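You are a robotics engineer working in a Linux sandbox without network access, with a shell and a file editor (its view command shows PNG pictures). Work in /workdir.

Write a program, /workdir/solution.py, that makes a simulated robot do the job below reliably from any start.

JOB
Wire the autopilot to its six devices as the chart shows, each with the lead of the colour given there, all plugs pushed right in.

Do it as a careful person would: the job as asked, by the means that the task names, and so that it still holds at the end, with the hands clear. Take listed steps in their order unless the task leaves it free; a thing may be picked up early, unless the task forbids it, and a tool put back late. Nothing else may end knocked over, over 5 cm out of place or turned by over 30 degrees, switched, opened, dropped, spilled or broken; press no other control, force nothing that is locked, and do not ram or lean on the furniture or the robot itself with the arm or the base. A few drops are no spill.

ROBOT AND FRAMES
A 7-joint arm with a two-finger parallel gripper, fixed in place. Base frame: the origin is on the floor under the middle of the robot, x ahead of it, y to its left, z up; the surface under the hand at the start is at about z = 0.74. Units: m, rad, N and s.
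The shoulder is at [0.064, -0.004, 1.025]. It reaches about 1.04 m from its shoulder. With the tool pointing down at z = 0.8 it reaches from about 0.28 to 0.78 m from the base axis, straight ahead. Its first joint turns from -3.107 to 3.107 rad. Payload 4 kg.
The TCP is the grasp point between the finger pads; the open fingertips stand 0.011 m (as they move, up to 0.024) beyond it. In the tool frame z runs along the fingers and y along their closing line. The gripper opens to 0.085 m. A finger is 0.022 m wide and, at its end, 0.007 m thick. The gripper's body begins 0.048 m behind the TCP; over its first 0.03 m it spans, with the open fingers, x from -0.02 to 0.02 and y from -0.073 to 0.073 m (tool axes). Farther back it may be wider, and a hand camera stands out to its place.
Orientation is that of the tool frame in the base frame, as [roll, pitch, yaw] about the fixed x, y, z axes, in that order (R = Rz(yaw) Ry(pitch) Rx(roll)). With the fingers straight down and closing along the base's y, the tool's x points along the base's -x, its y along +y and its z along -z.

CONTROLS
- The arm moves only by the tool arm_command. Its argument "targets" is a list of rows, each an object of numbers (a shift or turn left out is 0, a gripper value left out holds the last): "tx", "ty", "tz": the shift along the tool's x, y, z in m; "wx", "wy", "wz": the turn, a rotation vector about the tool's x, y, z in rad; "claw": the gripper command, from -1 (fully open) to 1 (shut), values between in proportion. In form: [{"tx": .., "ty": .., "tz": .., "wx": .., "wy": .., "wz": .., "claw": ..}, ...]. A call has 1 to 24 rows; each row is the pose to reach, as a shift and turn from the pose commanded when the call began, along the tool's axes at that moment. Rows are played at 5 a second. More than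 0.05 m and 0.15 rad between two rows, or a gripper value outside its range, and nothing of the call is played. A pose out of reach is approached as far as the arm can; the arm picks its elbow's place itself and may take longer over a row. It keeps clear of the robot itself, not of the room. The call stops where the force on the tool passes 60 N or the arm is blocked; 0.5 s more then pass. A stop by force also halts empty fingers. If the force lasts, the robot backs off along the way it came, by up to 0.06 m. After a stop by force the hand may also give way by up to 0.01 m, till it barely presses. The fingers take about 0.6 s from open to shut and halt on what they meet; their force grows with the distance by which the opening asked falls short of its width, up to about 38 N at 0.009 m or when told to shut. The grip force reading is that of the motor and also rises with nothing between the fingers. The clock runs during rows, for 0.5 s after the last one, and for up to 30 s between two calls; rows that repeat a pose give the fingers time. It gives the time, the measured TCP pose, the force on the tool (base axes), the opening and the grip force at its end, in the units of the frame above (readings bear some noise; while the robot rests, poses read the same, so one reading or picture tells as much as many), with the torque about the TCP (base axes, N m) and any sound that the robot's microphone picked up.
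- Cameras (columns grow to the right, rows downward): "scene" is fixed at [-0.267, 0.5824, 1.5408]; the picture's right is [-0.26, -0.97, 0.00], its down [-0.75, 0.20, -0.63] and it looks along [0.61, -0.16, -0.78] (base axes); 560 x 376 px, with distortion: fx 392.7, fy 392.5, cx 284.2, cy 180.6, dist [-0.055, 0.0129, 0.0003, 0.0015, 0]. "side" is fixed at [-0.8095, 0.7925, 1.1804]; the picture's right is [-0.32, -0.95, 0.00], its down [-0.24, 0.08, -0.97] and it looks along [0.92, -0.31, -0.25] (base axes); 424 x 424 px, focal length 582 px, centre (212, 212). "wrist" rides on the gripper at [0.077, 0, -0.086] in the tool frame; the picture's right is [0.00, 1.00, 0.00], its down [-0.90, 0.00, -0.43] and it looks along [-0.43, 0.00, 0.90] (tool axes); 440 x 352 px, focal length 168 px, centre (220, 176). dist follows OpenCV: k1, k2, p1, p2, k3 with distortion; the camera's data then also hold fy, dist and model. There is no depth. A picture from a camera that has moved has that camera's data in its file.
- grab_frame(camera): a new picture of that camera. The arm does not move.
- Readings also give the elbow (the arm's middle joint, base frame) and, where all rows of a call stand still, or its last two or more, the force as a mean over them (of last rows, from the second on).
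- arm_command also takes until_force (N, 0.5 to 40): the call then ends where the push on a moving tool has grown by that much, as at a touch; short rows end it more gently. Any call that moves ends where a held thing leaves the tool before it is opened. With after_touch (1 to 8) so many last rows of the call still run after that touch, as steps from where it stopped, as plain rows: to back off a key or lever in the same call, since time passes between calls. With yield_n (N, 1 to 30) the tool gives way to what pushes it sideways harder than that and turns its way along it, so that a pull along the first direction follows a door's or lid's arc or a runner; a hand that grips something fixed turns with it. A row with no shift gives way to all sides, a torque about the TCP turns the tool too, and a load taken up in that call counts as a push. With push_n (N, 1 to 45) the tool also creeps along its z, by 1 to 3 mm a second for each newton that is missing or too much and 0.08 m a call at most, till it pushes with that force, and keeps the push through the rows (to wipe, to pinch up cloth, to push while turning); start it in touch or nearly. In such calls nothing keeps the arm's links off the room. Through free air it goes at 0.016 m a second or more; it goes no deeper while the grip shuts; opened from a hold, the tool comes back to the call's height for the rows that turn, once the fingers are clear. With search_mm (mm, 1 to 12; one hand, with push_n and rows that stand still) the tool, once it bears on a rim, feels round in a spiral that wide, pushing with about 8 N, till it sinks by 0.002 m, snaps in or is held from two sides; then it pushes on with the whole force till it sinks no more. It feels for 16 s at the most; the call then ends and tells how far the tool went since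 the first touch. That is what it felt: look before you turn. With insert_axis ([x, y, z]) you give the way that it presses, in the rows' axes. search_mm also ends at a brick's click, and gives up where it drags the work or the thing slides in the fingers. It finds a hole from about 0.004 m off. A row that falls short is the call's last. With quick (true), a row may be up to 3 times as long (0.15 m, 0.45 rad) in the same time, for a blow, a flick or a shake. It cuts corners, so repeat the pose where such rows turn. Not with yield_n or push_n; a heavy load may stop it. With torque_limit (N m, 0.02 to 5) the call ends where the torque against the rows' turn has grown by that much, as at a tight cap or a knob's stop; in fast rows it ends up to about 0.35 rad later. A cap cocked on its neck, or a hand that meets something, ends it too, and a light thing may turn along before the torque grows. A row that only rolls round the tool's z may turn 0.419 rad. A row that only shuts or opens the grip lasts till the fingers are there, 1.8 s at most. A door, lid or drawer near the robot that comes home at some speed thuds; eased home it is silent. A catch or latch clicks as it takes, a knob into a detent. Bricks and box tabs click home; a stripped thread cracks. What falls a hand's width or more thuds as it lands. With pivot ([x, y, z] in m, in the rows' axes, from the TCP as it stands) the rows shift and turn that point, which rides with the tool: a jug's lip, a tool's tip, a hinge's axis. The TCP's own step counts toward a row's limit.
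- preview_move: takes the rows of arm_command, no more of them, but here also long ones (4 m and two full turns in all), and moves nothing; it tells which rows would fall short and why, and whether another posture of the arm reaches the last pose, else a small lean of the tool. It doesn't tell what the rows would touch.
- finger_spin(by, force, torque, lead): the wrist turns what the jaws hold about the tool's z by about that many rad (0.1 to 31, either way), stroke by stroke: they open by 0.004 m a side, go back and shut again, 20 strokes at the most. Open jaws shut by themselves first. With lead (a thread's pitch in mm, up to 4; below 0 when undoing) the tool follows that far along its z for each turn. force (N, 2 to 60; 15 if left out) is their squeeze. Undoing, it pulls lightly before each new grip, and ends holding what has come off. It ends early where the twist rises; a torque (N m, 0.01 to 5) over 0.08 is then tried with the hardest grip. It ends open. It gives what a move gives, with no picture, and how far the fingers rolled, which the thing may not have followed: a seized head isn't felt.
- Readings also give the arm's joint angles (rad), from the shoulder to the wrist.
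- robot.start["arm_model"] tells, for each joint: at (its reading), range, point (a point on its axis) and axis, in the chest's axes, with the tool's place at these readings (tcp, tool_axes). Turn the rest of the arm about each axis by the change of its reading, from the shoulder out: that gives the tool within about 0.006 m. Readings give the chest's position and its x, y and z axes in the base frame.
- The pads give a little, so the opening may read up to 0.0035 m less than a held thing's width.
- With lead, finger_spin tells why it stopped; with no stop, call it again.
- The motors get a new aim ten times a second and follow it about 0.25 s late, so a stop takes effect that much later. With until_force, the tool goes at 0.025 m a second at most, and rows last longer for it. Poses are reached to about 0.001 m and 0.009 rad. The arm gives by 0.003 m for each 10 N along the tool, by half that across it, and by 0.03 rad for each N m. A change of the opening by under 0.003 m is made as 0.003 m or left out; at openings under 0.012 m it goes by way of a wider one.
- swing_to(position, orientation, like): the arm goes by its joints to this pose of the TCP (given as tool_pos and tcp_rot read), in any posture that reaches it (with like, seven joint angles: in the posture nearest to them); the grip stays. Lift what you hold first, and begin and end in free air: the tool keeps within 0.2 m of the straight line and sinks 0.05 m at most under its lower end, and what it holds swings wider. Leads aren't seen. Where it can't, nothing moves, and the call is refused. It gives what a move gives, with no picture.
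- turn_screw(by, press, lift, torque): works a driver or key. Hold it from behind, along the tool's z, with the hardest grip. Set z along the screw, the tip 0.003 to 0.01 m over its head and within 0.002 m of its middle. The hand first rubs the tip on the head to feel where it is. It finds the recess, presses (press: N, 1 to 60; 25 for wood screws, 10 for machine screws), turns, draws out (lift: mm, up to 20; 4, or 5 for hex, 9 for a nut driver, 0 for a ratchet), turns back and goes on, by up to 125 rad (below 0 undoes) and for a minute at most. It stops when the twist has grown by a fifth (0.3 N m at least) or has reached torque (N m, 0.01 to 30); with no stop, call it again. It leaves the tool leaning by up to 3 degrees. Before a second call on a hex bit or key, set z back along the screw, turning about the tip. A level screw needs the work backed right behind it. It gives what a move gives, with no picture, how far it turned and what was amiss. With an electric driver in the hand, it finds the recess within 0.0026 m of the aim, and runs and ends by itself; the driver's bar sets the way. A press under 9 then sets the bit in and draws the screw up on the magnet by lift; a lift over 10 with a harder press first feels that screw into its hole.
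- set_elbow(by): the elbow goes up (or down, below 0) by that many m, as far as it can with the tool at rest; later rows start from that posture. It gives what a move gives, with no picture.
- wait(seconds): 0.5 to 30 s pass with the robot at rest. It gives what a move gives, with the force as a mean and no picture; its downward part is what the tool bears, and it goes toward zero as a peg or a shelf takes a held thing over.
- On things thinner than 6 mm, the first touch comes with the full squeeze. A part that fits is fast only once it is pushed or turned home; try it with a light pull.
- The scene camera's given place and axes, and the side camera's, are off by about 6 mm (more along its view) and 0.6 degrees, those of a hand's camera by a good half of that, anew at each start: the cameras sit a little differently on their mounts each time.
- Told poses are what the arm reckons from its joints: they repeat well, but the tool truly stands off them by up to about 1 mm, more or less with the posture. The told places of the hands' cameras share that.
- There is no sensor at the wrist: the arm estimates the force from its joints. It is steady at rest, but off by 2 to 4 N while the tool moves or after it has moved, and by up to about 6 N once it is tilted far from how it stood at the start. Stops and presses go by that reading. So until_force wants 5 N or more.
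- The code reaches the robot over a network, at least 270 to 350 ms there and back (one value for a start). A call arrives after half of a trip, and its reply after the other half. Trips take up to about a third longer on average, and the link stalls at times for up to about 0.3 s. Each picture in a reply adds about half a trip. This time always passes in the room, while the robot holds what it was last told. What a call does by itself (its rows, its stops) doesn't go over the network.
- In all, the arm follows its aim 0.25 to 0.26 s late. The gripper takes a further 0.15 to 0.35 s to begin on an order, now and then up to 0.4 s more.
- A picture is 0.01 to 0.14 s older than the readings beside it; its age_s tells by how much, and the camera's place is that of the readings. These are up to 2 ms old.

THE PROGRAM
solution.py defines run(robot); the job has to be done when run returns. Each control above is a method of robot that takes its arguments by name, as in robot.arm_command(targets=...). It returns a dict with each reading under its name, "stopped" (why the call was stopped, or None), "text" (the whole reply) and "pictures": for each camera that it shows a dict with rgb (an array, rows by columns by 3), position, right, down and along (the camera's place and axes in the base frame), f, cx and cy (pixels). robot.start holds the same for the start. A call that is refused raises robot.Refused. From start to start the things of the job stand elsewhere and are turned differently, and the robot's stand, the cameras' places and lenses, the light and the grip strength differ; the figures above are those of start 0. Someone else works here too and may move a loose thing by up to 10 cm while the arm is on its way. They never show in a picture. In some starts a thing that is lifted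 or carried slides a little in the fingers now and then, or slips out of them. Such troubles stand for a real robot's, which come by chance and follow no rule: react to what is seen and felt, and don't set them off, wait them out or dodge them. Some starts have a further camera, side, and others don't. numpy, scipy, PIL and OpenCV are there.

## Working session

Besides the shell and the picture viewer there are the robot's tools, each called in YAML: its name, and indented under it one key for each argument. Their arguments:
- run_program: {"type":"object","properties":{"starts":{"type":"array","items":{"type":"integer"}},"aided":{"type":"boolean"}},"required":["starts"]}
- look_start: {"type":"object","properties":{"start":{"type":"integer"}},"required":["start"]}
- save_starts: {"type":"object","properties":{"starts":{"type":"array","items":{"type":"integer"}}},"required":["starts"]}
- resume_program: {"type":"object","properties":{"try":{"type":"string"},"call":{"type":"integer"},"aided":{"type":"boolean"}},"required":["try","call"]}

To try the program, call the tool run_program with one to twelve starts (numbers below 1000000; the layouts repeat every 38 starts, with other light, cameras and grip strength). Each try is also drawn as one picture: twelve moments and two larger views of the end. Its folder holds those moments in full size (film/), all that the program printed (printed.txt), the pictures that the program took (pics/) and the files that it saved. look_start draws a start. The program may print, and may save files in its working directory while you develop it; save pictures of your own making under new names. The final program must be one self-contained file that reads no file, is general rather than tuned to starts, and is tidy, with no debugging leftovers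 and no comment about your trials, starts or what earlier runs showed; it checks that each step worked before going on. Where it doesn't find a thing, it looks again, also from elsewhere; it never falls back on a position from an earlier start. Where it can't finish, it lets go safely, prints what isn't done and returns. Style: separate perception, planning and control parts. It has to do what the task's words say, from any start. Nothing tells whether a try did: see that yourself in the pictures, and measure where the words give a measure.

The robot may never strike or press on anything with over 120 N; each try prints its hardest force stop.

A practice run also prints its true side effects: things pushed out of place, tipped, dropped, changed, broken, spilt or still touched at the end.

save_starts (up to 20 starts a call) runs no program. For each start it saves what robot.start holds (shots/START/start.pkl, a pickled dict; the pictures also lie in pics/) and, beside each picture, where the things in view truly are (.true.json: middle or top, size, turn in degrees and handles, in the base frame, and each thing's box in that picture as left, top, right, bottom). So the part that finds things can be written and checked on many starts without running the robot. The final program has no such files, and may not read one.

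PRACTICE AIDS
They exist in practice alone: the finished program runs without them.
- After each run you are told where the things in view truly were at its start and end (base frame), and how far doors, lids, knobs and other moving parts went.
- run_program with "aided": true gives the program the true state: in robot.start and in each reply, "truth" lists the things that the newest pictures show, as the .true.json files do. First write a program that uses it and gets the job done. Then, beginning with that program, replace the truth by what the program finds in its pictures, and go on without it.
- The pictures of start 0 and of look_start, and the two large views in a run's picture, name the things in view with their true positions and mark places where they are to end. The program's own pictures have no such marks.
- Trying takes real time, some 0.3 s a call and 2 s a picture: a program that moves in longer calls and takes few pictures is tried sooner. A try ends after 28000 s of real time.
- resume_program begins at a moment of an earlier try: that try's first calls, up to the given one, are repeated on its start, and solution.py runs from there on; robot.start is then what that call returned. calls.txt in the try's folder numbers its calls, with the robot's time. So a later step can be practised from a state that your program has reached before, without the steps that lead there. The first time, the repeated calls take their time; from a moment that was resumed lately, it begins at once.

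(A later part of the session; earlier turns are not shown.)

```bash
cd /workdir && cat src/a_head.py src/b_geometry.py src/f_leads.py
```

```text
"""Wires the autopilot to its six devices as the chart shows.

The rail frame has its origin on the table under the middle of the autopilot's front:
u runs along the row of boxes from the GPS to POWER, v into their fronts, z up.
Lengths are in metres, angles in radians.
"""
import copy
import functools
import itertools
from dataclasses import dataclass, replace

import cv2
import numpy as np
from scipy import ndimage
from scipy.optimize import least_squares, minimize
from scipy.sparse.csgraph import dijkstra
from scipy.spatial import cKDTree
from scipy.spatial.transform import Rotation
from scipy.stats import siegelslopes

MM = 0.001
UP = np.array([0.0, 0.0, 1.0])
TABLE_Z = 0.74

# The arm and the hand.
UPPER_ARM, FOREARM, WRIST_TO_TCP = 0.421, 0.314, 0.309
MOST_TURN = 2.2
FULL_GAP = 0.0852
FINGER_HALF = 0.011
FINGER_THICK = 0.0078
NARROW_TIP_Z = 0.0243

# The leads.
HUES = {"red": (357, 15), "orange": (25, 13), "yellow": (50, 14), "green": (133, 40), "blue": (216, 28)}
COLOURS = [*HUES, "white"]
BARE, UNSEEN = len(COLOURS), len(COLOURS) + 1
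PLUG_LENGTH = 0.025
PLUG_HEIGHT = 0.013
PIN_LENGTH = 0.009
FLAT, ROUND = 0.017, 0.013
CORD_LENGTH = 0.35
CORD_RADIUS = 0.002
CORD_STEP = 0.005
BOOT_END = 0.0225
# A lead that hangs by one plug: the height at which its other pin meets the table,
# and how far behind the hand that plug then comes to lie.
HANGING_LENGTH = 0.376
HANGING_LAG = 0.043


# The boxes on the rail.
@dataclass(frozen=True)
class Box:
    u: float
    paint: str
    width: float = 0.052
    depth: float = 0.056


@dataclass(frozen=True)
class Socket:
    name: str
    u: float
    plug_width: float


BOXES = [Box(-0.280, "light"), Box(-0.150, "dark"), Box(0.0, "dark", 0.222, 0.066),
         Box(0.150, "teal"), Box(0.215, "purple"), Box(0.280, "red")]
PURPLE_BOX = BOXES[4]
DEVICES = [Socket("GPS", -0.280, FLAT), Socket("RECEIVER", -0.215, FLAT), Socket("BUZZER", -0.150, ROUND),
           Socket("RADIO", 0.150, FLAT), Socket("AIRSPEED", 0.215, ROUND), Socket("POWER", 0.280, ROUND)]
PORTS = [Socket(f"port {letter}", 0.034 * (k - 2.5), FLAT if k < 3 else ROUND) for k, letter in enumerate("ABCDEF")]
SOCKET_Z = 0.036
LABEL_Z = 0.062
LABEL_HALF = (0.0108, 0.0117)
TABLE_AREA = (-0.42, -0.30, 0.42, -0.004)

# The chart on its easel behind the rail: its lean, and about how high its drawing of the rail is.
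CHART_LEAN = 0.5
DRAWING_Z = 0.28

# The work: how far round a plug a close look reaches, the most a lead is pulled with (N), and when to give up.
SITE_REACH = 0.1
SEEN_IN_SOCKET = 0.5
PULL_LIMIT = 8
MOST_ATTEMPTS = 70


class Unfinished(Exception):
    """The job cannot be carried on."""


# ---------------------------------------------------------------- geometry

@dataclass
class Pose:
    """A rigid frame: the columns of R are its axes, p is its origin."""
    R: np.ndarray
    p: np.ndarray

    @classmethod
    def from_vector(cls, shift_and_turn):
        return cls(Rotation.from_rotvec(shift_and_turn[3:]).as_matrix(), np.array(shift_and_turn[:3], float))

    @classmethod
    def level(cls, x, y, z, yaw):
        return cls.from_vector([x, y, z, 0.0, 0.0, yaw])

    def __matmul__(self, other):
        if isinstance(other, Pose):
            return Pose(self.R @ other.R, self.R @ other.p + self.p)
        return np.asarray(other, float) @ self.R.T + self.p

    def inverse(self):
        return Pose(self.R.T, -self.R.T @ self.p)

    def vector(self):
        return np.r_[self.p, Rotation.from_matrix(self.R).as_rotvec()]

    def shifted(self, by):
        return Pose(self.R, self.p + by)


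CAMERA_MOUNT = Pose(Rotation.from_euler("xz", [-0.4451, np.pi / 2]).as_matrix(), np.array([0.077, 0.0, -0.0862]))


def ramp(value, zero, one):
    return np.clip((value - zero) / (one - zero), 0.0, 1.0)


def unit(vector):
    return vector / np.linalg.norm(vector)


def wrapped(angle):
    return (angle + np.pi) % (2 * np.pi) - np.pi


def hue_distance(hue, other):
    return np.abs((hue - other + 180) % 360 - 180)


def grid(*axes):
    return np.stack(np.meshgrid(*axes, indexing="ij"), -1).reshape(-1, len(axes))


def ahead(heading):
    """The level direction that is turned by `heading` from the rail's v, to the left."""
    return np.array([-np.sin(heading), np.cos(heading), 0.0])


def heading_of(direction):
    return np.arctan2(-direction[0], direction[1])


def hand_heading(pose):
    return heading_of(np.cross(pose.R[:, 1], UP))


def hand_pose(position, heading=0.0, tilt=0.0):
    """Fingers down and leaning forward by `tilt`, with the hand's camera behind them."""
    z = ahead(heading) * np.sin(tilt) - UP * np.cos(tilt)
    x = -ahead(heading) * np.cos(tilt) - UP * np.sin(tilt)
    return Pose(np.c_[x, np.cross(z, x), z], np.array(position, float))


def placed(points, spots):
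    """Points (n, 3) of a level thing at each of the spots (m, 3: x, y, yaw): (m, n, 3)."""
    x, y, yaw = np.asarray(spots, float).T[:, :, None]
    cos, sin = np.cos(yaw), np.sin(yaw)
    a, b, z = points.T
    return np.stack([x + cos * a - sin * b, y + sin * a + cos * b, z + 0 * x], -1)


def tip_depth(gap):
    """How far the fingertips stand beyond the TCP: they swing forward as they close."""
    return np.interp(gap, [0.02, 0.035, 0.06, FULL_GAP], [NARROW_TIP_Z, 0.0235, 0.0195, 0.011])


def hand_girth(height, gap):
    """The half sizes of the hand along the tool's x and y at a height above the fingertips."""
    heights = [0.0, 0.014, 0.022, 0.036, 0.052, 0.07, 0.095, 0.14]
    x = np.interp(height, heights, [FINGER_HALF, FINGER_HALF, FINGER_HALF, 0.014, 0.015, 0.02, 0.022, 0.04])
    y = np.interp(height, heights, gap / 2 + np.array([FINGER_THICK, FINGER_THICK, 0.014, 0.022, 0.033, 0.044, 0.056, 0.056]))
    return x, np.minimum(y, 0.075)


class View:
    """A picture and the camera that took it; `pose` is the camera's (right, down, along)."""

    def __init__(self, picture):
        self.rgb = np.asarray(picture["rgb"], np.float32) / 255
        left, _, right = np.linalg.svd(np.array([picture[k] for k in ("right", "down", "along")]).T)
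        self.pose = Pose(left @ right, np.array(picture["position"], float))
        self.focal = np.array([picture["f"], picture.get("fy", picture["f"])])
        self.centre = np.array([picture["cx"], picture["cy"]]) - 0.5
        self.dist = np.array(picture.get("dist", np.zeros(5)), float)
        self.hidden = np.zeros(self.rgb.shape[:2], bool)

    def leads(self):
        return lead_maps(self)

    def moved_to(self, pose):
        view = copy.copy(self)
        view.pose = pose
        return view

    def project(self, points):
        local = self.pose.inverse() @ points
        flat = local[..., :2] / np.maximum(local[..., 2:], 1e-4)
        if self.dist.any():
            r2 = np.minimum((flat ** 2).sum(-1, keepdims=True), 1.5)
            flat = flat * (1 + self.dist[0] * r2 + self.dist[1] * r2 ** 2)
        return flat * self.focal + self.centre

    def on_level(self, pixels, z):
        """Where the rays through the pixels meet the level plane at height z."""
        flat = (np.asarray(pixels, float).reshape(-1, 2) - self.centre) / self.focal
        flat = flat / (1 + self.dist[0] * (flat ** 2).sum(-1, keepdims=True))
        rays = np.c_[flat, np.ones(len(flat))] @ self.pose.R.T
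        return self.pose.p + rays * (z - self.pose.p[2]) / rays[:, 2:]

    def sample(self, image, points, outside=0.0):
        """The values of an image of the picture's size at the places where the points show."""
        pixels = self.project(points)
        where = [pixels[..., 1], pixels[..., 0]]
        if image.ndim == 2:
            return ndimage.map_coordinates(image, where, order=1, cval=outside)
        return np.stack([ndimage.map_coordinates(image[..., k], where, order=1, cval=outside)
                         for k in range(image.shape[2])], -1)


# ---------------------------------------------------------------- perception: the leads

@dataclass
class Plug:
    """A loose plug: the middle of its body, the way its pin points, and how far that is above level."""
    colour: str
    p: np.ndarray
    heading: float
    width: float
    score: float
    pitch: float = 0.0

    @property
    def level_pose(self):
        return Pose.level(*self.p, self.heading)

    @property
    def pose(self):
        return self.level_pose @ Pose.from_vector([0, 0, 0, self.pitch, 0, 0])

    @property
    def spot(self):
        return np.array([*self.p[:2], self.heading, self.p[2], self.pitch])


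def hand_mask(lens, gap):
    """The pixels that the hand hides; `lens` is a view whose camera is given in the tool frame."""
    mask = np.zeros(lens.rgb.shape[:2], np.uint8)
    for side in (-1, 1):
        corners = []
        for height in (0.0, 0.022, 0.036, 0.052, 0.07):
            x, y = hand_girth(height, gap)
            corners += [[a, side * b, tip_depth(gap) - height] for a in (-x, x) for b in (gap / 2, y + 0.15 * height)]
        cv2.fillConvexPoly(mask, cv2.convexHull(np.int32(np.round(lens.project(corners)))), 1)
    mask[270:] = 1
    return ndimage.binary_dilation(mask, iterations=3)


def surroundings(image, size):
    """The median about each pixel, for values from 0 to 2.5."""
    return cv2.medianBlur(np.uint8(np.clip(image * 100, 0, 255)), size).astype(np.float32) / 100


def hue_maps(hue, saturation):
    """How much each pixel has each lead's hue."""
    return {colour: ramp(hue_distance(hue, centre), width + 2, width - 2)
            * ramp(saturation, 0.12, 0.42 if colour == "green" else 0.6)
            for colour, (centre, width) in HUES.items()}


def lead_maps(view):
    """For each lead's colour, how much each pixel stands out in it; NaN where the hand hides the table."""
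    table = grid(np.arange(-0.34, 0.34, 0.005), np.arange(-0.26, -0.01, 0.005), [0])
    rgb = view.rgb / np.nanmedian(view.sample(np.where(view.hidden[..., None], np.nan, view.rgb), table, np.nan), 0)
    hue, saturation, _ = cv2.split(cv2.cvtColor(rgb.astype(np.float32), cv2.COLOR_RGB2HSV))
    backdrop = np.maximum(surroundings(saturation * ~view.hidden, 61) - 0.08, 0)
    maps = hue_maps(hue, saturation - backdrop)
    pale = rgb.min(2)
    coloured = sum(hue_maps(hue, saturation).values()) > 0.2
    ground = surroundings(np.where(coloured | view.hidden, 1, pale), 41)
    maps["white"] = ramp(pale / np.maximum(ground, 0.6), 1.06, 1.24) * ~coloured
    return {colour: np.where(view.hidden, np.nan, m).astype(np.float32) for colour, m in maps.items()}


def plug_outline(width):
    """A plug's outline from above: points, outward normals, and the half height or the radius there."""
    a, b, c = width / 2, PLUG_LENGTH / 2, 5 * MM
    rows = [[side * a, t * b, side, 0, c, 0] for side in (-1, 1) for t in (-0.7, -0.35, 0, 0.35, 0.7)]
    rows += [[t * a, b, 0, 1, c, 0] for t in (-0.5, -0.2, 0.2, 0.5)] + [[t * a, -b, 0, -1, c, 0] for t in (-0.85, 0.85)]
    rows += [[0, -b - back * MM, side, 0, 0, radius * MM] for side in (-1, 1)
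             for back, radius in ((4, 3.3), (7, 3.3), (11, 2.2), (14, 2.2))]
    x, y, nx, ny, half_height, radius = np.array(rows).T
    return np.c_[x, y, 0 * x], np.c_[nx, ny, 0 * x], half_height[:, None], radius[:, None]


def plug_score(views, colour, width, spots):
    """How well a plug at each of the spots (u, v, heading, z, pitch) matches the outline of its colour."""
    def laid(points):
        along = points[:, 1, None] * np.stack([-np.sin(spots[:, 2]), np.cos(spots[:, 2]), 0 * spots[:, 2]], -1)[:, None]
        pitch = spots[:, 4, None, None]
        return placed(points, spots[:, :3]) + (np.cos(pitch) - 1) * along \
            + (spots[:, 3, None, None] + points[:, 1, None] * np.sin(pitch)) * UP

    edge, normal, half_height, radius = plug_outline(width)
    solid = np.r_[grid([-width / 4, width / 4], np.array([-7.5, 0, 7.5]) * MM, [0]),
                  grid([0], -np.array([16.5, 19.5, 22.5, 26.5]) * MM, [0]), grid([0], np.array([19.5, 23.5]) * MM, [0])]
    weights = np.repeat([0.2 / 6, 0.2 / 4, -0.1 / 2], [6, 4, 2])
    edge, solid, normal = laid(edge), laid(solid), placed(normal, spots[:, :3] * [0, 0, 1])
    scores = []
    for view in views:
        image, margin = view.leads[colour], max(1.2 * MM, 1.3 * view.pose.p[2] / view.focal[0])
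        slope = ((view.pose.p - edge) * normal).sum(-1, keepdims=True) / view.pose.p[2]
        outline = edge - UP * np.clip(slope * 10, -1, 1) * half_height + normal * radius * np.hypot(1, slope)
        inner, outer, body = (view.sample(image, points, np.nan)
                              for points in (outline - margin * normal, outline + margin * normal, solid))
        scores.append(0.6 * (inner - outer).mean(-1) + body @ weights)
    scores = np.array(scores)
    return np.nansum(scores, 0) / (np.isfinite(scores).sum(0) + 0.1)


def resting_height(pitch):
    """The height of the middle of a pitched plug whose lowest edge is on the table."""
    return PLUG_HEIGHT / 2 * np.cos(pitch) + PLUG_LENGTH / 2 * np.abs(np.sin(pitch))


def fit_plug(views, colour, width, spot, free=3):
    """The plug that fits best near a spot (u, v, heading, z, pitch), of which the first `free` may change."""
    def score(x):
        spots = np.c_[x, np.tile(spot[free:], (len(x), 1))]
        afloat = spots[:, 3] - resting_height(spots[:, 4])
        unlikely = 0.2 * np.tanh(afloat / (2 * MM)) - 500 * np.minimum(afloat, 0) if free > 3 else 0
        return 10 * plug_score(views, colour, width, spots) - unlikely

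    x, best = climb(score, spot[:free], [2 * MM, 2 * MM, 0.15, 2 * MM, 0.1][:free])
    u, v, heading, z, pitch = np.r_[x, spot[free:]]
    return Plug(colour, np.array([u, v, z]), wrapped(heading), width, best / 10, pitch)


def measure_plug(views, plug):
    """A plug with its height and pitch fitted too.

    Within the doubt of the fit it counts as lying flat; beyond that, the outline understates the pitch.
    """
    plug = max((fit_plug(views, plug.colour, plug.width, np.r_[plug.spot[:3], resting_height(pitch), pitch], 5)
                for pitch in (0, -0.2, 0.2)), key=lambda fitted: fitted.score)
    pitch = plug.pitch * (1.3 * ramp(plug.pitch, -0.055, -0.1) + 1.2 * ramp(plug.pitch, 0.135, 0.165))
    resting = max(resting_height(plug.pitch), resting_height(pitch))
    z = plug.p[2] if plug.p[2] > resting + (2.5 + 5 * abs(pitch)) * MM else resting_height(pitch)
    return fit_plug(views, plug.colour, plug.width, np.r_[plug.spot[:3], z, pitch])


def find_plugs(views, colour, width, area):
    """The plugs of a colour that lie within an area (least u, least v, most u, most v), the clearest first."""
    us, vs = np.arange(area[0], area[2], 2 * MM), np.arange(area[1], area[3], 2 * MM)
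    cells = grid(us, vs, [PLUG_HEIGHT / 2])
    seen = np.array([view.sample(view.leads[colour], cells, np.nan) for view in views])
    plan = (np.nansum(seen, 0) / (np.isfinite(seen).sum(0) + 0.01)).reshape(len(us), len(vs))
    blob = ndimage.gaussian_filter(plan, 2.5) - ndimage.gaussian_filter(plan, 10)
    peaks = np.flatnonzero((blob == ndimage.maximum_filter(blob, 5)) & (blob > 0.15))
    peaks = peaks[np.argsort(-blob.ravel()[peaks])[:10]]
    tries = grid(*[np.arange(-9, 9.1, 3) * MM] * 2, np.radians(np.arange(0, 360, 15)), [0], [0])
    spots = np.concatenate([tries + [u, v, 0, z, 0] for u, v, z in cells[peaks]] or [np.zeros((0, 5))])
    scores = plug_score(views, colour, width, spots)
    plugs = []
    while len(plugs) < 3 and len(spots) and scores.max() > 0.3:
        spot = spots[scores.argmax()]
        plug = fit_plug(views, colour, width, spot)
        if all(np.linalg.norm(plug.p - other.p) > 0.011 for other in plugs):
            plugs.append(plug)
        inside = np.abs(plug.pose.inverse() @ spots[:, [0, 1, 3]])[:, :2] < [0.009, 0.02]
        apart = ~inside.all(1) & (np.linalg.norm(spots[:, :2] - spot[:2], axis=1) > 0.005)
        spots, scores = spots[apart], scores[apart]
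    return sorted(plugs, key=lambda plug: -plug.score)


def pixel_kinds(view, points):
    """What each point's pixel shows: the number of a lead's colour, BARE or UNSEEN."""
    maps = np.array([view.leads[colour] for colour in COLOURS])
    kinds = np.where(view.hidden, UNSEEN, np.where(maps.sum(0) > 0.4, maps.argmax(0), BARE)).astype(np.int8)
    return ndimage.map_coordinates(kinds, view.project(points).T[::-1], order=0, cval=UNSEEN)


def accounted_for(view, points, kinds, known_points, known_kinds):
    """Which of the points show in the pixels of known points of their own colour."""
    def where(points, kinds):
        columns, rows = np.clip(np.round(view.project(points)), 0, np.array(view.hidden.shape[::-1]) - 1).astype(int).T
        return kinds, rows, columns

    taken = np.zeros((len(COLOURS), *view.hidden.shape), bool)
    taken[where(known_points, known_kinds)] = True
    return ndimage.binary_dilation(taken, np.ones((1, 3, 3)))[where(points, kinds)]


def lead_points(views, middle, reach, hanging):
    """Points on the middle lines of all leads within `reach` of a place, and their colours.

    They are the middles of upright runs of cells that no view shows to be empty. A run off
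    the table counts only if two views show it apart from what lies on the table, and high up
    only for the colours of the leads that are `hanging` from a socket.
    """
    cells = grid(*[np.arange(c - reach, c + reach, 1.5 * MM) for c in middle[:2]], np.arange(-0.008, 0.07, 2 * MM))
    seen = np.array([pixel_kinds(view, cells) for view in views])
    votes = np.array([(seen == kind).sum(0) for kind in range(UNSEEN + 1)])
    filled = np.flatnonzero((votes[BARE] == 0) & (votes[:BARE].max(0) >= 2) & (votes[UNSEEN] <= len(views) - 3)
                            & (cells[:, 1] < -3 * MM))
    cells, kinds = cells[filled], votes[:BARE, filled].argmax(0)
    first = (np.diff(filled, prepend=-2) > 1) | (np.diff(kinds, prepend=-1) != 0) | (np.diff(cells[:, 2], prepend=1) < 0)
    run = np.cumsum(first) - 1
    points = (cells[first] + cells[np.roll(first, -1)]) / 2
    lying = cells[first, 2] < 5 * MM
    low = lying[run] & (np.abs(cells[:, 2] - PLUG_HEIGHT / 2) < 7 * MM)
    apart = sum((pixel_kinds(view, points) == kinds[first]) & ~accounted_for(view, points, kinds[first], cells[low], kinds[low])
                for view in views)
    points[points[:, 2] < 4.2 * MM, 2] = CORD_RADIUS
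    colours = np.array(COLOURS)[kinds[first]]
    real = (lying | (apart >= 2)) & ((points[:, 2] < 0.02) | np.isin(colours, hanging) & (points[:, 1] < -PLUG_LENGTH))
    real[real] = cKDTree(points[real]).query_ball_point(points[real], 6 * MM, return_length=True) >= 8
    return points[real], colours[real]


def table_points(views):
    """Points on all leads as if they lay flat, each from the nearest view, and their colours."""
    cells = grid(np.arange(*TABLE_AREA[::2], 2 * MM), np.arange(*TABLE_AREA[1::2], 2 * MM), [CORD_RADIUS])
    seen = np.array([pixel_kinds(view, cells) for view in views])
    distances = np.array([np.linalg.norm(cells - view.pose.p, axis=1) for view in views])
    kinds = seen[np.argmin(distances + (seen == UNSEEN), 0), np.arange(len(cells))]
    return cells[kinds < BARE], np.array(COLOURS)[kinds[kinds < BARE]]


def trace_cord(points, start):
    """Level frames, a step apart, along the cord that the points show; they face back to where it starts."""
    nodes = np.r_[[start], points]
    tree = cKDTree(nodes)
    hops = tree.sparse_distance_matrix(tree, 0.035, output_type="coo_matrix")
    length = np.nan_to_num(dijkstra(hops, indices=0), posinf=0)
    hops.data += 5 * np.maximum(hops.data - 4 * MM, 0)
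    effort, before = dijkstra(hops, indices=0, return_predecessors=True)
    end = np.argmax(2 * length - effort)
    path = [end if length[end] > 0.04 else length.argmax()]
    while path[-1]:
        path.append(before[path[-1]])
    path = nodes[path[::-1]]
    arc = np.r_[0, np.cumsum(np.linalg.norm(np.diff(path, axis=0), axis=1))]
    if arc[-1] < 3 * CORD_STEP:
        return []
    line = np.array([np.interp(np.arange(0, arc[-1], CORD_STEP), arc, values) for values in path.T]).T
    line = np.array([np.mean([place, *nodes[near]], 0) for place, near in zip(line, tree.query_ball_point(line, 6 * MM))])
    onward = ndimage.gaussian_filter1d(np.gradient(line, axis=0), 1.2, axis=0)
    return [Pose.level(*place, np.arctan2(du, -dv)) for place, (du, dv, _) in zip(line, onward)]


def guess_plugs(points, colour, width, known_end):
    """Where a plug that cannot be made out should be: at the far end of its cord, if that shows."""
    points = points[(points[:, 1] < -PLUG_LENGTH) & (points[:, 1] > -0.28)]
    starts = points[np.argsort(np.linalg.norm(points - known_end, axis=1))[:200:40]]
    ends = [end for start in starts for end in trace_cord(points, start)[-1:]]
    ends.sort(key=lambda end: np.linalg.norm(end.p - known_end))
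    return [Plug(colour, end.p + UP * 4.5 * MM, wrapped(end.vector()[5] + np.pi), width, 0.0) for end in ends[-1:]]


class Site:
    """What lies round a plug: its cord, and points on all leads. Places on its lead count from the end of its boot."""

    def __init__(self, plug, points, colours):
        self.plug, self.points, self.colours = plug, points, colours
        x, y, z = (plug.pose.inverse() @ points).T
        same = colours == plug.colour
        body = same & (np.abs(x) < plug.width / 2 + 2.5 * MM) & (np.abs(y) < PLUG_LENGTH / 2 + 4 * MM)
        pin = (colours == "white") & (np.abs(x) < plug.width / 2 + 1 * MM) & (y > 0) & (z < 6 * MM) \
            & (y < PLUG_LENGTH / 2 + PIN_LENGTH + 2 * MM)
        self.cord = trace_cord(points[same & ~body], plug.pose @ [0, -BOOT_END, 0])
        places = np.arange(-9, len(self.cord)) * CORD_STEP
        line = np.array([plug.pose @ [0, -BOOT_END - place, 0] for place in places[:9]] + [at.p for at in self.cord])
        distance, nearest = cKDTree(line[8:] * [1, 1, 0.3]).query(points * [1, 1, 0.3])
        self.along = np.where(same & (distance < 6 * MM), places[8:][nearest], np.inf)
        self.along[body | pin] = -3 * CORD_STEP
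        distance, nearest = cKDTree(line[:, :2]).query(points[:, :2])
        self.crossings = places[nearest][(distance < 3.5 * MM) & (np.abs(self.along - places[nearest]) > 0.04)]

    def obstacles(self, along=0.0):
        """The points of everything but the lead's own stretch about a place along its cord."""
        return self.points[np.abs(self.along - along) > 0.03]

    def burden(self, first, last):
        """How likely it is, from 0 to 1, that lifting a stretch of the lead takes another cord up with it."""
        apart = np.maximum(first - self.crossings, self.crossings - last)
        return ramp(np.sort(np.r_[apart, [1] * 3])[2], 0.028, 0.012)


def seated_plug(socket, colour):
    return Plug(colour, np.array([socket.u, -PLUG_LENGTH / 2, SOCKET_Z]), 0.0, socket.plug_width, 0.0)


def plug_in_socket(views, socket, colour):
    """The plug of that colour as it sits in a socket; its score is low if there is none."""
    spots = grid([socket.u], -PLUG_LENGTH / 2 - np.arange(-2, PIN_LENGTH / MM) * MM, [0], [SOCKET_Z], [0])
    nearest = sorted(views, key=lambda view: abs(view.pose.p[0] - socket.u))[:2]
    scores = plug_score(nearest, colour, socket.plug_width, spots)
    return fit_plug(nearest, colour, socket.plug_width, spots[scores.argmax()], 2)


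def standing_out(plugs):
    """The sockets whose plug does not show well, or stands out of the line that the others make."""
    u, v = np.array([plug.p[:2] for plug in plugs.values()]).T
    proud = np.polyval(siegelslopes(v, u), u) - v
    return [socket for (socket, plug), out in zip(plugs.items(), proud) if out > 2.2 * MM or plug.score < SEEN_IN_SOCKET]
```

```bash
cd /workdir && cat src/p_job.py
```

```text
# ---------------------------------------------------------------- control: looking about

class Scout:
    """Carries the hand's camera about and reports what it shows."""

    def __init__(self, arm, seated):
        self.arm, self.seated = arm, seated

    def travel(self, goal, gap=None):
        """Takes the empty hand to a pose, over the top of the boxes where they are in the way."""
        arm = self.arm
        begin, shell = arm.aim, hand_shell(max(arm.gap, gap or 0))
        way = (begin.inverse() @ goal).vector()
        direct = all(rail_clearance(begin @ Pose.from_vector(way * k) @ shell, self.seated) > 0.008
                     for k in np.linspace(0.05, 0.95, 19))
        over = [] if direct else [pose.shifted(UP * max(0, 0.16 - pose.p[2])) for pose in (begin, goal)]
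        return arm.roam(*over, goal, gap=gap)

    def look_from(self, position, heading=0.0, tilt=0.1):
        position = kept_off(position, self.arm.shoulder)
        tilt = max(tilt, tilt_to_reach(position, heading, self.arm.shoulder))
        pose = hand_pose(position, heading, tilt)
        while rail_clearance(pose @ hand_shell(FULL_GAP), self.seated) < 0.018:
            pose = pose.shifted(UP * 0.01)
        self.travel(pose, FULL_GAP)
        return self.arm.look()

    def look_along(self, positions):
        """Views from a row of positions, beginning at its nearer end."""
        order = 1 if self.arm.aim.p[0] < np.mean(positions, 0)[0] else -1
        return [self.look_from(position) for position in positions[::order]]

    def find_rail(self):
        """Makes the rail's frame, as yet to a centimetre or two, the arm's; looks round if the start does not show it."""
        arm = self.arm
        views = [View(picture) for picture in arm.robot.start["pictures"].values()]
        home = arm.aim
        for turn in (0, -0.35, 0.35, -0.7, None):
            rail = find_rail_roughly(views)
            if rail is not None:
                arm.frame = rail
                return
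            if turn is not None:
                arm.move((Pose.level(0, 0, 0, turn) @ home).shifted(UP * 0.1))
                views = [arm.look(), View(arm.robot.grab_frame(camera="scene")["pictures"]["scene"])]
        raise Unfinished("the rail with the autopilot is nowhere to be seen")

    def measure_rail(self):
        """Makes the rail's frame exact by the ports' labels, and finds how the hand's camera sits on its mount."""
        arm = self.arm
        for du, dv in ((0, 0), (0.03, -0.015), (-0.03, 0.015), (0, -0.03)):
            arm.camera_offset = Pose.level(0, 0, 0, 0)
            table_views = [self.look_from([u + du, -0.2 + dv, 0.2]) for u in (-0.03, 0.03)]
            row = find_label_row(self.look_from([du, -0.08 + dv, 0.21], 0, 0.35))
            if row is None:
                continue
            arm.frame = arm.frame @ row
            views = [arm.look()] + [self.look_from(*place) for place in (
                ([0.02, -0.04, 0.15], 0.55, 0.3), ([-0.02, -0.04, 0.15], -0.55, 0.3), ([0, -0.045, 0.085], 0, 0.2))]
            rail, arm.camera_offset, misfit = calibrate(views, table_views)
            log('rail', (arm.frame @ rail).vector() * 1e3, 'cam', arm.camera_offset.vector() * 1e3, misfit)  # DBG
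            if misfit < 0.5:
                arm.frame = arm.frame @ rail
                dump('cal', (arm.frame, arm.camera_offset))  # DBG
                return
        raise Unfinished("the autopilot's ports cannot be made out")

    def read_chart(self):
        """Finds the chart's drawing from afar, and reads it from close by."""
        for u, distance in ((0, 0.056), (0.07, 0.05), (-0.07, 0.075), (0.03, 0.1)):
            spot = find_drawing(self.look_from([u, 0.12 - distance, 0.41], 0, 0.5))
            if spot is not None:
                chart = Pose.level(spot[0], spot[1], DRAWING_Z, spot[2])
                view = self.look_from(chart @ [u / 4, -distance, 0.076], spot[2], 0.5)
                dump('chart', view)  # DBG
                log('chart', self.arm.joints)  # DBG
                wiring = read_wiring(view)
                self.arm.move(self.arm.aim.shifted(-0.14 * ahead(spot[2])))
                if wiring is not None:
                    return wiring
        raise Unfinished("the chart cannot be read")

    def survey(self, back=0.0):
        """Views that cover the table before the rail, or as much farther back."""
        if not self.arm.in_work_posture:
            log('posture', self.arm.joints)  # DBG
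            self.arm.take_work_posture()
        views = self.look_along([[u, v - back, 0.19] for u, v in ((-0.22, -0.095), (0, -0.12), (0.22, -0.095))])
        dump('survey', views)  # DBG
        return views

    def _map_round(self, place):
        views = self.look_along([[place[0] + du, place[1] + dv, 0.1] for du, dv in ((-0.1, 0.04), (0, -0.035), (0.1, 0.04))])
        return views, lead_points(views, place, SITE_REACH, list(self.seated.values()))

    def inspect(self, plug):
        """Looks at a plug from three sides. One that cannot be made out keeps its place, with no score."""
        u, v, _ = plug.p - 0.015 * ahead(plug.heading)
        views, points = self._map_round([u, v])
        near = find_plugs(views, plug.colour, plug.width, (u - 0.06, v - 0.06, u + 0.06, min(v + 0.06, TABLE_AREA[3])))
        near = [other for other in near
                if np.linalg.norm(other.p - plug.p) < (0.015 if plug.score else 0.04) and other.score > 0.4]
        plug = measure_plug(views, near[0]) if near else replace(plug, score=0.0)
        dump('inspect', (views, plug, self.arm.last.get('truth')))  # DBG
        log('inspect', plug.p * 1e3, 'h', round(plug.heading, 2), 'p', round(plug.pitch, 2), 'sc', round(plug.score, 2), true_plug(self.arm, plug))  # DBG
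        return Site(plug, *points)

    def follow_cord(self, site):
        """The site with a further stretch of the plug's cord in it."""
        place = site.cord[-1] @ [0, -0.03, 0]
        views, (points, colours) = self._map_round(place)
        dump('follow', (views, place))  # DBG
        keep = cKDTree(points).query(site.points)[0] > 6 * MM
        return Site(site.plug, np.r_[site.points[keep], points], np.r_[site.colours[keep], colours])

    def look_into(self, sockets):
        """What the sockets, each with the colour that belongs there, show from close above."""
        places = {min((-0.215, -0.05, 0.05, 0.215), key=lambda u: abs(u - socket.u)) for socket in sockets}
        views = self.look_along([[u, 0.045, 0.15] for u in sorted(places)])
        dump('final', (views, self.arm.last.get('truth')))  # DBG
        return {socket: plug_in_socket(views, socket, colour) for socket, colour in sockets.items()}


# ---------------------------------------------------------------- control: handling a lead

class Handler:
    """The hand's single steps with a lead. `held` is always the plug's frame in the tool frame."""

    def __init__(self, arm, scout):
        self.arm, self.scout = arm, scout

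    def _still_there(self, plug):
        view = self.arm.look()
        again = fit_plug([view], plug.colour, plug.width, plug.spot)
        log('  again', plug.pose.inverse() @ again.p * 1e3, round(again.heading - plug.heading, 2), round(again.score, 2))  # DBG
        dump('again', (view, plug))  # DBG
        return again.score == 0 or (np.linalg.norm(again.p - plug.p) < 5 * MM and again.score > 0.4 * plug.score)

    def _reach_round(self, grasp, plug):
        """Brings the open fingers down round a plug or its cord. False if it has gone or something is in the way."""
        arm = self.arm
        above = grasp.pose.shifted(-0.055 * grasp.pose.R[:, 2])
        if not self.scout.travel(above.shifted(UP * 0.03), grasp.gap) or not arm.move(above):
            log('cannot reach', arm.joints)  # DBG
            return False
        if grasp.along is None and plug.score and not self._still_there(plug):
            return False
        if not arm.move(grasp.pose, until_force=9) and arm.pose.p[2] - grasp.pose.p[2] > 1.5 * MM:
            log('  touched', (arm.pose.p - grasp.pose.p) * 1e3)  # DBG
            arm.move(above)
            return False
        return True

    def _holds(self, width):
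        return abs(self.arm.gap - width + 0.3 * MM) < 1.5 * MM

    def holds_on_side(self, plug):
        """Whether the fingers have closed on a flat plug's broad sides, or on a square one's edges."""
        return self._holds(PLUG_HEIGHT if plug.width == FLAT else ROUND * np.sqrt(2))

    def grip(self, grasp, plug):
        """Takes hold of a plug or its cord; gives `held`, or None if it is not in hand as the grasp means it to be."""
        arm = self.arm
        if not self._reach_round(grasp, plug):
            return None
        arm.set_gap(0.0)
        log('  gap', arm.gap)  # DBG
        if not (self._holds(plug.width) or self.holds_on_side(plug) if grasp.firm else arm.holding):
            self.let_go(max(grasp.gap, arm.gap + 4 * MM))
            return None
        return Pose(grasp.pose.R.T @ plug.pose.R, (arm.pose.inverse() @ plug.p) * [1, not grasp.firm, 1])

    def let_go(self, gap=None):
        """Opens the fingers and draws them back. What they still hold high up is brought down to the table first."""
        arm = self.arm
        for v in (-0.15, -0.1, -0.2):
            if arm.holding and arm.aim.p[2] > 0.1:
                log('  come down', arm.aim.p * 1e3)  # DBG
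                arm.ease(brought_in_reach(hand_pose([np.clip(arm.aim.p[0], -0.25, 0.25), v, 0.05]), arm.shoulder))
        arm.set_gap(gap or max(arm.gap + 0.01, 0.018))
        arm.ease(arm.aim.shifted(-0.06 * arm.aim.R[:, 2] * (arm.aim.p[2] < 0.15)))

    def lift(self, height):
        """Lifts the gripped plug and takes it clear of the rail, so that the hand can turn."""
        up = self.arm.aim.shifted(-self.arm.aim.R[:, 2] * height)
        return self.arm.ease(up, up.shifted([0, min(0, -0.09 - up.p[1]) * ramp(abs(up.R[1, 1]), 0.05, 0.3), 0]))

    def relay(self, leg, length, landing):
        """Lifts the gripped lead out from under all others and lays its long leg down on top of them.

        `leg` is that leg's frame at the grasp. False, with the lead put back, if something holds it.
        """
        arm, start = self.arm, self.arm.aim
        laying = [frame @ leg.inverse() @ start for frame in laying_path(landing, length)]
        top = hand_pose([start.p[0], min(start.p[1], -0.15), HANGING_LENGTH + 0.06], 0, 0.1)
        rise, top, over, *laying = (brought_in_reach(pose, arm.shoulder) for pose in (start.shifted(UP * 0.16), top, *laying))
        way_back = [start.shifted(UP * 0.008)]
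        for pose in (start.shifted(-0.03 * start.R[:, 2]), rise, top, over):
            if not (arm.ease(pose) and arm.holding):
                break
            way_back.insert(0, pose)
        else:
            log('  over', arm.joints)  # DBG
            if arm.move(over, settle=8) and arm.move(*laying, step=0.02) and arm.holding:
                return True
        log('  put back', arm.gap)  # DBG
        if arm.holding:
            arm.ease(*way_back)
        self.let_go()
        return False

    def set_down(self, landing, length):
        """Lays the rest of a lead down after its long leg, and lets go."""
        arm = self.arm
        u = np.clip(landing.p[0] + landing.way * 0.8 * length, -0.26, 0.26)
        arm.move(brought_in_reach(Pose(arm.aim.R, np.array([u, landing.p[1], 0.04])), arm.shoulder), until_force=7)
        self.let_go()

    def lay_down(self, held, spot):
        """Lays the held plug down in a level frame, drawing it backward at the last so that it lies straight."""
        arm = self.arm
        down = (spot @ held.inverse()).shifted(UP * 2 * MM + 0.012 * spot.R[:, 1])
        if not arm.ease(down.shifted(UP * np.clip(arm.aim.p[2] - down.p[2], 0.03, 0.06))):
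            down = arm.aim.shifted(UP * min(0, down.p[2] - arm.aim.p[2]))
        if rail_clearance(down @ hand_shell(0.03), self.scout.seated) > 2 * MM:
            arm.move(down, until_force=7)
            arm.ease(arm.aim.shifted(UP * 0.5 * MM - 0.012 * spot.R[:, 1]))
        self.let_go()

    def trail(self, shift):
        """Draws the gripped cord along just above the table, and lets go."""
        arm, lift = self.arm, UP * 0.012
        log('  pull', shift * 1e3)  # DBG
        arm.ease(arm.aim.shifted(lift), arm.aim.shifted(lift + shift))
        self.let_go()

    def stretch(self, held, socket):
        """Draws the cord from a socket to the lifted plug gently taut, which takes out its kinks, and lays it down."""
        arm, (*frames, spot) = self.arm, stretching_path(socket)
        slack, taut = (brought_in_reach(frame @ held.inverse(), arm.shoulder) for frame in frames)
        if arm.ease(brought_in_reach(hand_pose((arm.aim.p + slack.p) / 2), arm.shoulder), slack):
            arm.move(taut, step=0.002, settle=0, until_force=6)
            log('! stretch', (arm.pose.p - taut.p) * 1e3, arm.force)  # DBG
            arm.move(slack, pressing=True)
        self.lay_down(held, spot)

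    @staticmethod
    def _lined_up(held, socket, depth):
        """The hand's pose with the held plug's pin so deep in a socket."""
        return Pose.level(socket.u, depth - PIN_LENGTH - PLUG_LENGTH / 2, SOCKET_Z, 0) @ held.inverse()

    def carry(self, held, socket):
        """Brings the lifted plug before its socket. True if it came there freely and is still in hand."""
        before = self._lined_up(held, socket, -0.008)
        ok = self.arm.ease(before.shifted([0, -0.03, 0.03]), before.shifted(UP * 0.015), before)
        log('  carried', ok, self.arm.force, self.arm.gap)  # DBG
        return ok and self._holds(socket.plug_width)

    def _push(self, held, socket):
        """Aims the held plug ever deeper, the arm acting as a spring, till it snaps home or goes no farther.

        Gives how far it went in under the harder part of the push.
        """
        arm, depths = self.arm, [-np.inf]
        for aim in (6, 11, 23, 31):
            arm.move(self._lined_up(held, socket, aim * MM), pressing=True, step=0.004)
            depths.append((arm.pose @ held).p[1])
            log('   push', aim, (arm.pose @ held @ [0, PLUG_LENGTH / 2 + PIN_LENGTH, 0] - [socket.u, 0, SOCKET_Z]) * 1e3, 'F', arm.force, arm.heard)  # DBG
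            if "snap" in arm.heard or arm.reply["stopped"] or depths[-1] - depths[-2] < 0.25 * MM:
                break
        return np.diff(depths[2:4]).sum()

    def _grip_anew(self, width):
        """Lets a plug that is wedged half way in come straight."""
        log('  anew')  # DBG
        self.arm.move(self.arm.pose, pressing=True)
        self.arm.set_gap(width + 5 * MM)
        self.arm.set_gap(0.0)

    def _leave_in(self, width):
        self.arm.move(self.arm.pose.shifted([0, 1 * MM, 0]), pressing=True)
        self.let_go(width + 7 * MM)

    def insert(self, held, socket):
        """Pushes the held plug home and lets go. False, with it drawn out again, if that is in vain.

        Further tries allow for a plug that points or sits lower or higher in the fingers than it seemed to.
        """
        arm, width = self.arm, socket.plug_width
        dump('before', (arm.look(), held, arm.pose, socket, arm.last.get('truth')))  # DBG
        log('  before', true_plug(arm, Plug('', (arm.pose @ held).p, 0, 0, 0)), (arm.pose @ held @ [0, PLUG_LENGTH / 2 + PIN_LENGTH, 0] - [socket.u, 0, SOCKET_Z]) * 1e3)  # DBG
        arm.heard = ""
        for dip, lower in ((0, 0), (0.08, 0.5), (0, 2.5), (-0.15, -0.5), (0.17, 1), (0, -2)):
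            guess = held @ Pose.from_vector([0, 0, -lower * MM, -dip, 0, 0])
            if not arm.move(self._lined_up(guess, socket, -0.008)):
                break
            if self._push(guess, socket) > 1.5 * MM and "snap" not in arm.heard:
                self._grip_anew(width)
                self._push(guess, socket)
            if "snap" in arm.heard:
                self._leave_in(width)
                log('  relaxed')  # DBG
                return True
            arm.move(self._lined_up(guess, socket, -0.016), pressing=True, step=0.008)
            if arm.strained or not self._holds(width):
                break
        arm.ease(arm.aim.shifted([0, -0.03, 0.02]))
        return False

    def press_home(self, plug):
        """Feels for a plug in its socket and pushes it right in. Whether one is there; None if it is out of reach."""
        arm, grasp = self.arm, socket_grasp(plug, self.arm.shoulder)
        if not self._reach_round(grasp, plug):
            return None
        arm.set_gap(0.0)
        there = self._holds(plug.width)
        log('  press', there, arm.gap)  # DBG
        if there:
            arm.move(arm.aim.shifted([0, 0.018 - PLUG_LENGTH / 2 - plug.p[1], 0]), pressing=True, step=0.004)
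        self._leave_in(plug.width)
        return there

    def unplug(self, plug):
        """Draws a plug out of its socket; gives `held`, or None if it stays in."""
        arm = self.arm
        held = self.grip(socket_grasp(plug, arm.shoulder), plug)
        if held is None:
            return None
        arm.move(arm.aim.shifted([0, -0.03, 0]), pressing=True, step=0.006)
        log('  unplug', arm.force, arm.gap)  # DBG
        if arm.strained or not self._holds(plug.width):
            self._leave_in(plug.width)
            return None
        return held


# ---------------------------------------------------------------- control: the job

class Wirer:
    """Finds the rail, reads the chart and wires one lead after another.

    Each lead is first lifted clear and laid on top of the others, so that it cannot catch in them.
    """

    def __init__(self, robot):
        self.arm = Arm(robot)
        self.wiring, self.seated, self.loose = {}, {}, {}
        self.table = self.on_top = None
        self.scout = Scout(self.arm, self.seated)
        self.handler = Handler(self.arm, self.scout)
        self.tried = {colour: [] for colour in COLOURS}
        self.landed = {colour: [] for colour in COLOURS}
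        self.stretched, self.pressed = set(), set()

    @property
    def colour_of(self):
        return {socket: colour for colour, sockets in self.wiring.items() for socket in sockets}

    def open_sockets(self, colour):
        return [socket for socket in self.wiring[colour] if socket not in self.seated]

    def filled_sockets(self, colour):
        return [socket for socket in self.wiring[colour] if socket in self.seated]

    def tied_at(self, colour):
        """Where a lead's cord leaves its socket, or the middle of the table if it is in none."""
        ends = [[socket.u, -PLUG_LENGTH, 0] for socket in self.filled_sockets(colour)]
        return np.array(ends[0] if ends else [0, -0.15, 0])

    def feel_socket(self, socket, seen):
        """Settles by touch whether a socket holds its plug, which is then pushed right in."""
        plug = seen if seen.score > SEEN_IN_SOCKET else seated_plug(socket, seen.colour)
        there = self.handler.press_home(plug)
        log('! felt', socket.name, round(seen.score, 2), there)  # DBG
        if there:
            self.seated[socket] = plug.colour
            self.pressed.add(socket)
        elif there is not None:
            self.seated.pop(socket, None)

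    def check_sockets(self, views):
        """Looks more closely at any socket that the views show otherwise than it was left."""
        scores = {socket: plug_in_socket(views, socket, colour).score for socket, colour in self.colour_of.items()}
        log('  sockets', [round(scores[s], 2) for s in scores if s in self.seated], [round(scores[s], 2) for s in scores if s not in self.seated])  # DBG
        for socket, score in scores.items():
            if score != 0 and (score < 0.38 if socket in self.seated else score > 0.55):
                seen = self.scout.look_into({socket: self.colour_of[socket]})[socket]
                log('! doubt', socket.name, round(score, 2), round(seen.score, 2))  # DBG
                if (seen.score > SEEN_IN_SOCKET) != (socket in self.seated):
                    self.feel_socket(socket, seen)

    def take_stock(self):
        """Checks the plugs put in so far and finds the loose ones, looking farther back for any that is missed."""
        views = self.scout.survey()
        self.check_sockets(views)
        self.loose = self.loose_plugs(views)
        if not all(self.loose.values()):
            views += self.scout.survey(back=0.08)
            self.loose = self.loose_plugs(views)
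        self.table = points, colours = table_points(views)
        for colour, plugs in self.loose.items():
            width = self.wiring[colour][0].plug_width
            self.loose[colour] = plugs or guess_plugs(points[colours == colour], colour, width, self.tied_at(colour))
            log('  ', colour, [(p.p[:2] * 1e3, round(p.heading, 2), round(p.score, 2)) for p in self.loose[colour]])  # DBG

    def loose_plugs(self, views):
        loose = {}
        for colour, sockets in self.wiring.items():
            if self.open_sockets(colour):
                plugs = find_plugs(views, colour, sockets[0].plug_width, TABLE_AREA)
                plugs = [plug for plug in plugs if plug.score > 0.4 + 0.05 * nearness(plug.p, self.tried[colour], 0.03)]
                loose[colour] = plugs[:len(self.open_sockets(colour))]
        return loose

    def choose(self):
        """The lead to work on: one that is begun is finished first."""
        begun = [colour for colour in self.loose if len(self.open_sockets(colour)) == 1]
        if begun:
            return self.on_top if self.on_top in begun else begun[0]
        loose = {colour: plugs for colour, plugs in self.loose.items() if plugs}
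        if not loose:
            raise Unfinished("no more leads can be found")
        return next_lead(self.wiring, loose, {colour: len(self.tried[colour]) // 4 for colour in loose})

    def plan_grasp(self, colour, socket):
        """Looks at a lead's loose plugs, and along its cord where need be; gives a site and the grasp to use there."""
        tried, options = self.tried[colour], []

        def planner(site):
            return GraspPlanner(site, self.arm.shoulder, self.seated, tried, colour == self.on_top)

        def best():
            return min(options, key=lambda option: option[1].cost + (not option[1].firm) * (2 + 0.5 * len(tried)))

        least_tilt = tilt_to_reach([socket.u, -0.02, 0.055], 0, self.arm.shoulder)
        for plug in most_promising_first(self.loose[colour], self.table, self.arm.shoulder, tried, self.landed[colour]):
            site = self.scout.inspect(plug)
            options.append((site, planner(site).firm(least_tilt)))
            log('grasp', round(options[-1][1].cost, 1), 'burden', site.burden(-1, 0))  # DBG
            if options[-1][1].cost < 3:
                return options[-1]
            options += [(site, grasp) for grasp in planner(site).loose()]
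        for _ in range(2):
            if site.cord and best()[1].cost > HINDERED:
                site = self.scout.follow_cord(site)
                options += [(site, grasp) for grasp in planner(site).loose()]
        return best()

    def take_hold(self, colour, socket):
        """Grips a lead as well as it lets itself be gripped: the site, the grasp, and `held` or None."""
        site, grasp = self.plan_grasp(colour, socket)
        self.tried[colour].append(grasp.tips)
        log('take', 'firm' if grasp.firm else f'body{(site.plug.pose.inverse() @ grasp.tips)[1] * -1e3:.0f}' if grasp.along is None else f'cord{grasp.along * 1e3:.0f}', round(grasp.cost, 1))  # DBG
        return site, grasp, self.handler.grip(grasp, site.plug) if grasp.cost < IMPOSSIBLE else None

    def places(self, plug, other_end):
        points, colours = self.table
        litter = points[(colours != plug.colour) | (np.linalg.norm(points - plug.p, axis=1) > 0.09)]
        return PlacePlanner(plug, litter, other_end, self.arm.shoulder, self.tried[plug.colour])

    def landing(self, colour):
        return choose_landing(self.table, colour, self.wiring[colour], self.arm.shoulder, self.landed[colour][-3:])

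    def relay(self, colour, leg, length, landing):
        self.landed[colour].append(landing.p)
        self.on_top = colour if self.handler.relay(leg, length, landing) else None
        return self.on_top is not None

    def plug_in(self, plug, held, socket, other_end):
        """Puts the lifted plug into its socket, or else down at a free place."""
        handler = self.handler
        if handler.carry(held, socket) and handler.insert(held, socket):
            self.seated[socket] = plug.colour
            self.pressed.discard(socket)
            self.tried[plug.colour].clear()
        else:
            handler.lay_down(held, self.places(plug, other_end).spot((self.arm.aim @ held).p + [0, -0.03, 0]))

    def begin_lead(self, colour):
        """Lays a loose lead on top of the others, and puts in the plug that it is held by if the grip is firm."""
        landing = self.landing(colour)
        site, grasp, held = self.take_hold(colour, landing.socket)
        if held is None:
            return
        if grasp.firm and self.handler.holds_on_side(site.plug):
            self.tried[colour].append(grasp.tips)
            self.handler.let_go(grasp.gap + 4 * MM)
            return
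        leg, length = long_leg(site, grasp)
        if not self.relay(colour, leg, length, landing):
            return
        if grasp.firm:
            self.plug_in(site.plug, held, landing.socket, landing.p)
        else:
            self.handler.set_down(landing, length)

    def finish_lead(self, colour):
        """Puts a lead's second plug in, or at least does something about what keeps it from being gripped firmly.

        A plug that lies on its side has been rolled there by a kink in its cord.
        """
        handler, (socket,) = self.handler, self.open_sockets(colour)
        site, grasp, held = self.take_hold(colour, socket)
        if held is None:
            return
        plug, places = site.plug, self.places(site.plug, self.tied_at(colour))
        if not grasp.carries_plug:
            handler.trail(places.pull(grasp))
        elif not (handler.lift(0.06) and grasp.firm):
            spot = places.spot(plug.p, hand_heading(grasp.pose) - plug.heading)
            log('  to', spot.vector()[[0, 1, 5]] * 1e3)  # DBG
            handler.lay_down(held @ plug.pose.inverse() @ plug.level_pose, spot)
        elif handler.holds_on_side(plug):
            handler.stretch(held, *self.filled_sockets(colour))
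            self.stretched.add(colour)
        else:
            self.plug_in(plug, held, socket, self.tied_at(colour))

    def redo_lead(self, colour):
        """Draws out the one plug that is in, and begins the lead anew from there."""
        socket, = self.filled_sockets(colour)
        plug, landing = seated_plug(socket, colour), self.landing(colour)
        self.tried[colour].append(plug.p)
        self.stretched.discard(colour)
        held = self.handler.unplug(plug)
        if held is None:
            return
        del self.seated[socket]
        if self.relay(colour, self.arm.aim @ held, HANGING_LENGTH, landing):
            self.plug_in(plug, held, landing.socket, landing.p)

    def all_home(self):
        """Looks closely at all the plugs and presses on any that is doubtful. True if none is."""
        plugs = self.scout.look_into(self.seated)
        log('final', {s.name[-3:]: (round(p.p[1] * 1e3 + 12.5, 1), round(p.score, 2)) for s, p in plugs.items()})  # DBG
        doubtful = [socket for socket in standing_out(plugs) if socket not in self.pressed]
        for socket in doubtful:
            self.pressed.add(socket)
            self.feel_socket(socket, plugs[socket])
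        return not doubtful

    def advance(self, colour):
        """Takes the next step with a lead. After several in vain with its second plug, it is begun anew."""
        log(f'== {self.arm.reply["t"]:.0f}s', colour, len(self.open_sockets(colour)), len(self.tried[colour]))  # DBG
        if not self.filled_sockets(colour):
            self.begin_lead(colour)
        elif colour in self.stretched or not self.loose[colour] or len(self.tried[colour]) % 5 == 4:
            self.redo_lead(colour)
        else:
            self.finish_lead(colour)

    def work(self):
        self.scout.find_rail()
        self.arm.take_work_posture()
        self.wiring = self.scout.read_chart()
        log('wiring', {c: [s.name for s in ss] for c, ss in self.wiring.items()})  # DBG
        self.scout.measure_rail()
        for attempt in range(MOST_ATTEMPTS):
            self.take_stock()
            if self.loose:
                self.advance(self.choose())
            elif self.all_home():
                print('attempts', attempt)  # DBG
                return
            if attempt - len(self.seated) > 17: break  # DBG
        raise Unfinished("too many attempts failed")

    def withdraw(self):
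        """Opens the fingers and lifts the hand clear."""
        arm = self.arm
        if arm.gap < FULL_GAP - 0.01:
            self.handler.let_go()
        arm.move(arm.aim.shifted(UP * np.clip(0.3 - arm.aim.p[2], 0, 0.1)))


def run(robot):
    wirer = Wirer(robot)
    try:
        wirer.work()
    except (Unfinished, robot.Refused) as trouble:
        missing = [socket.name for socket in DEVICES + PORTS if socket not in wirer.seated]
        print(f"Not done: {trouble}. Still without a plug: {', '.join(missing) or 'none'}.")
    wirer.withdraw()
```

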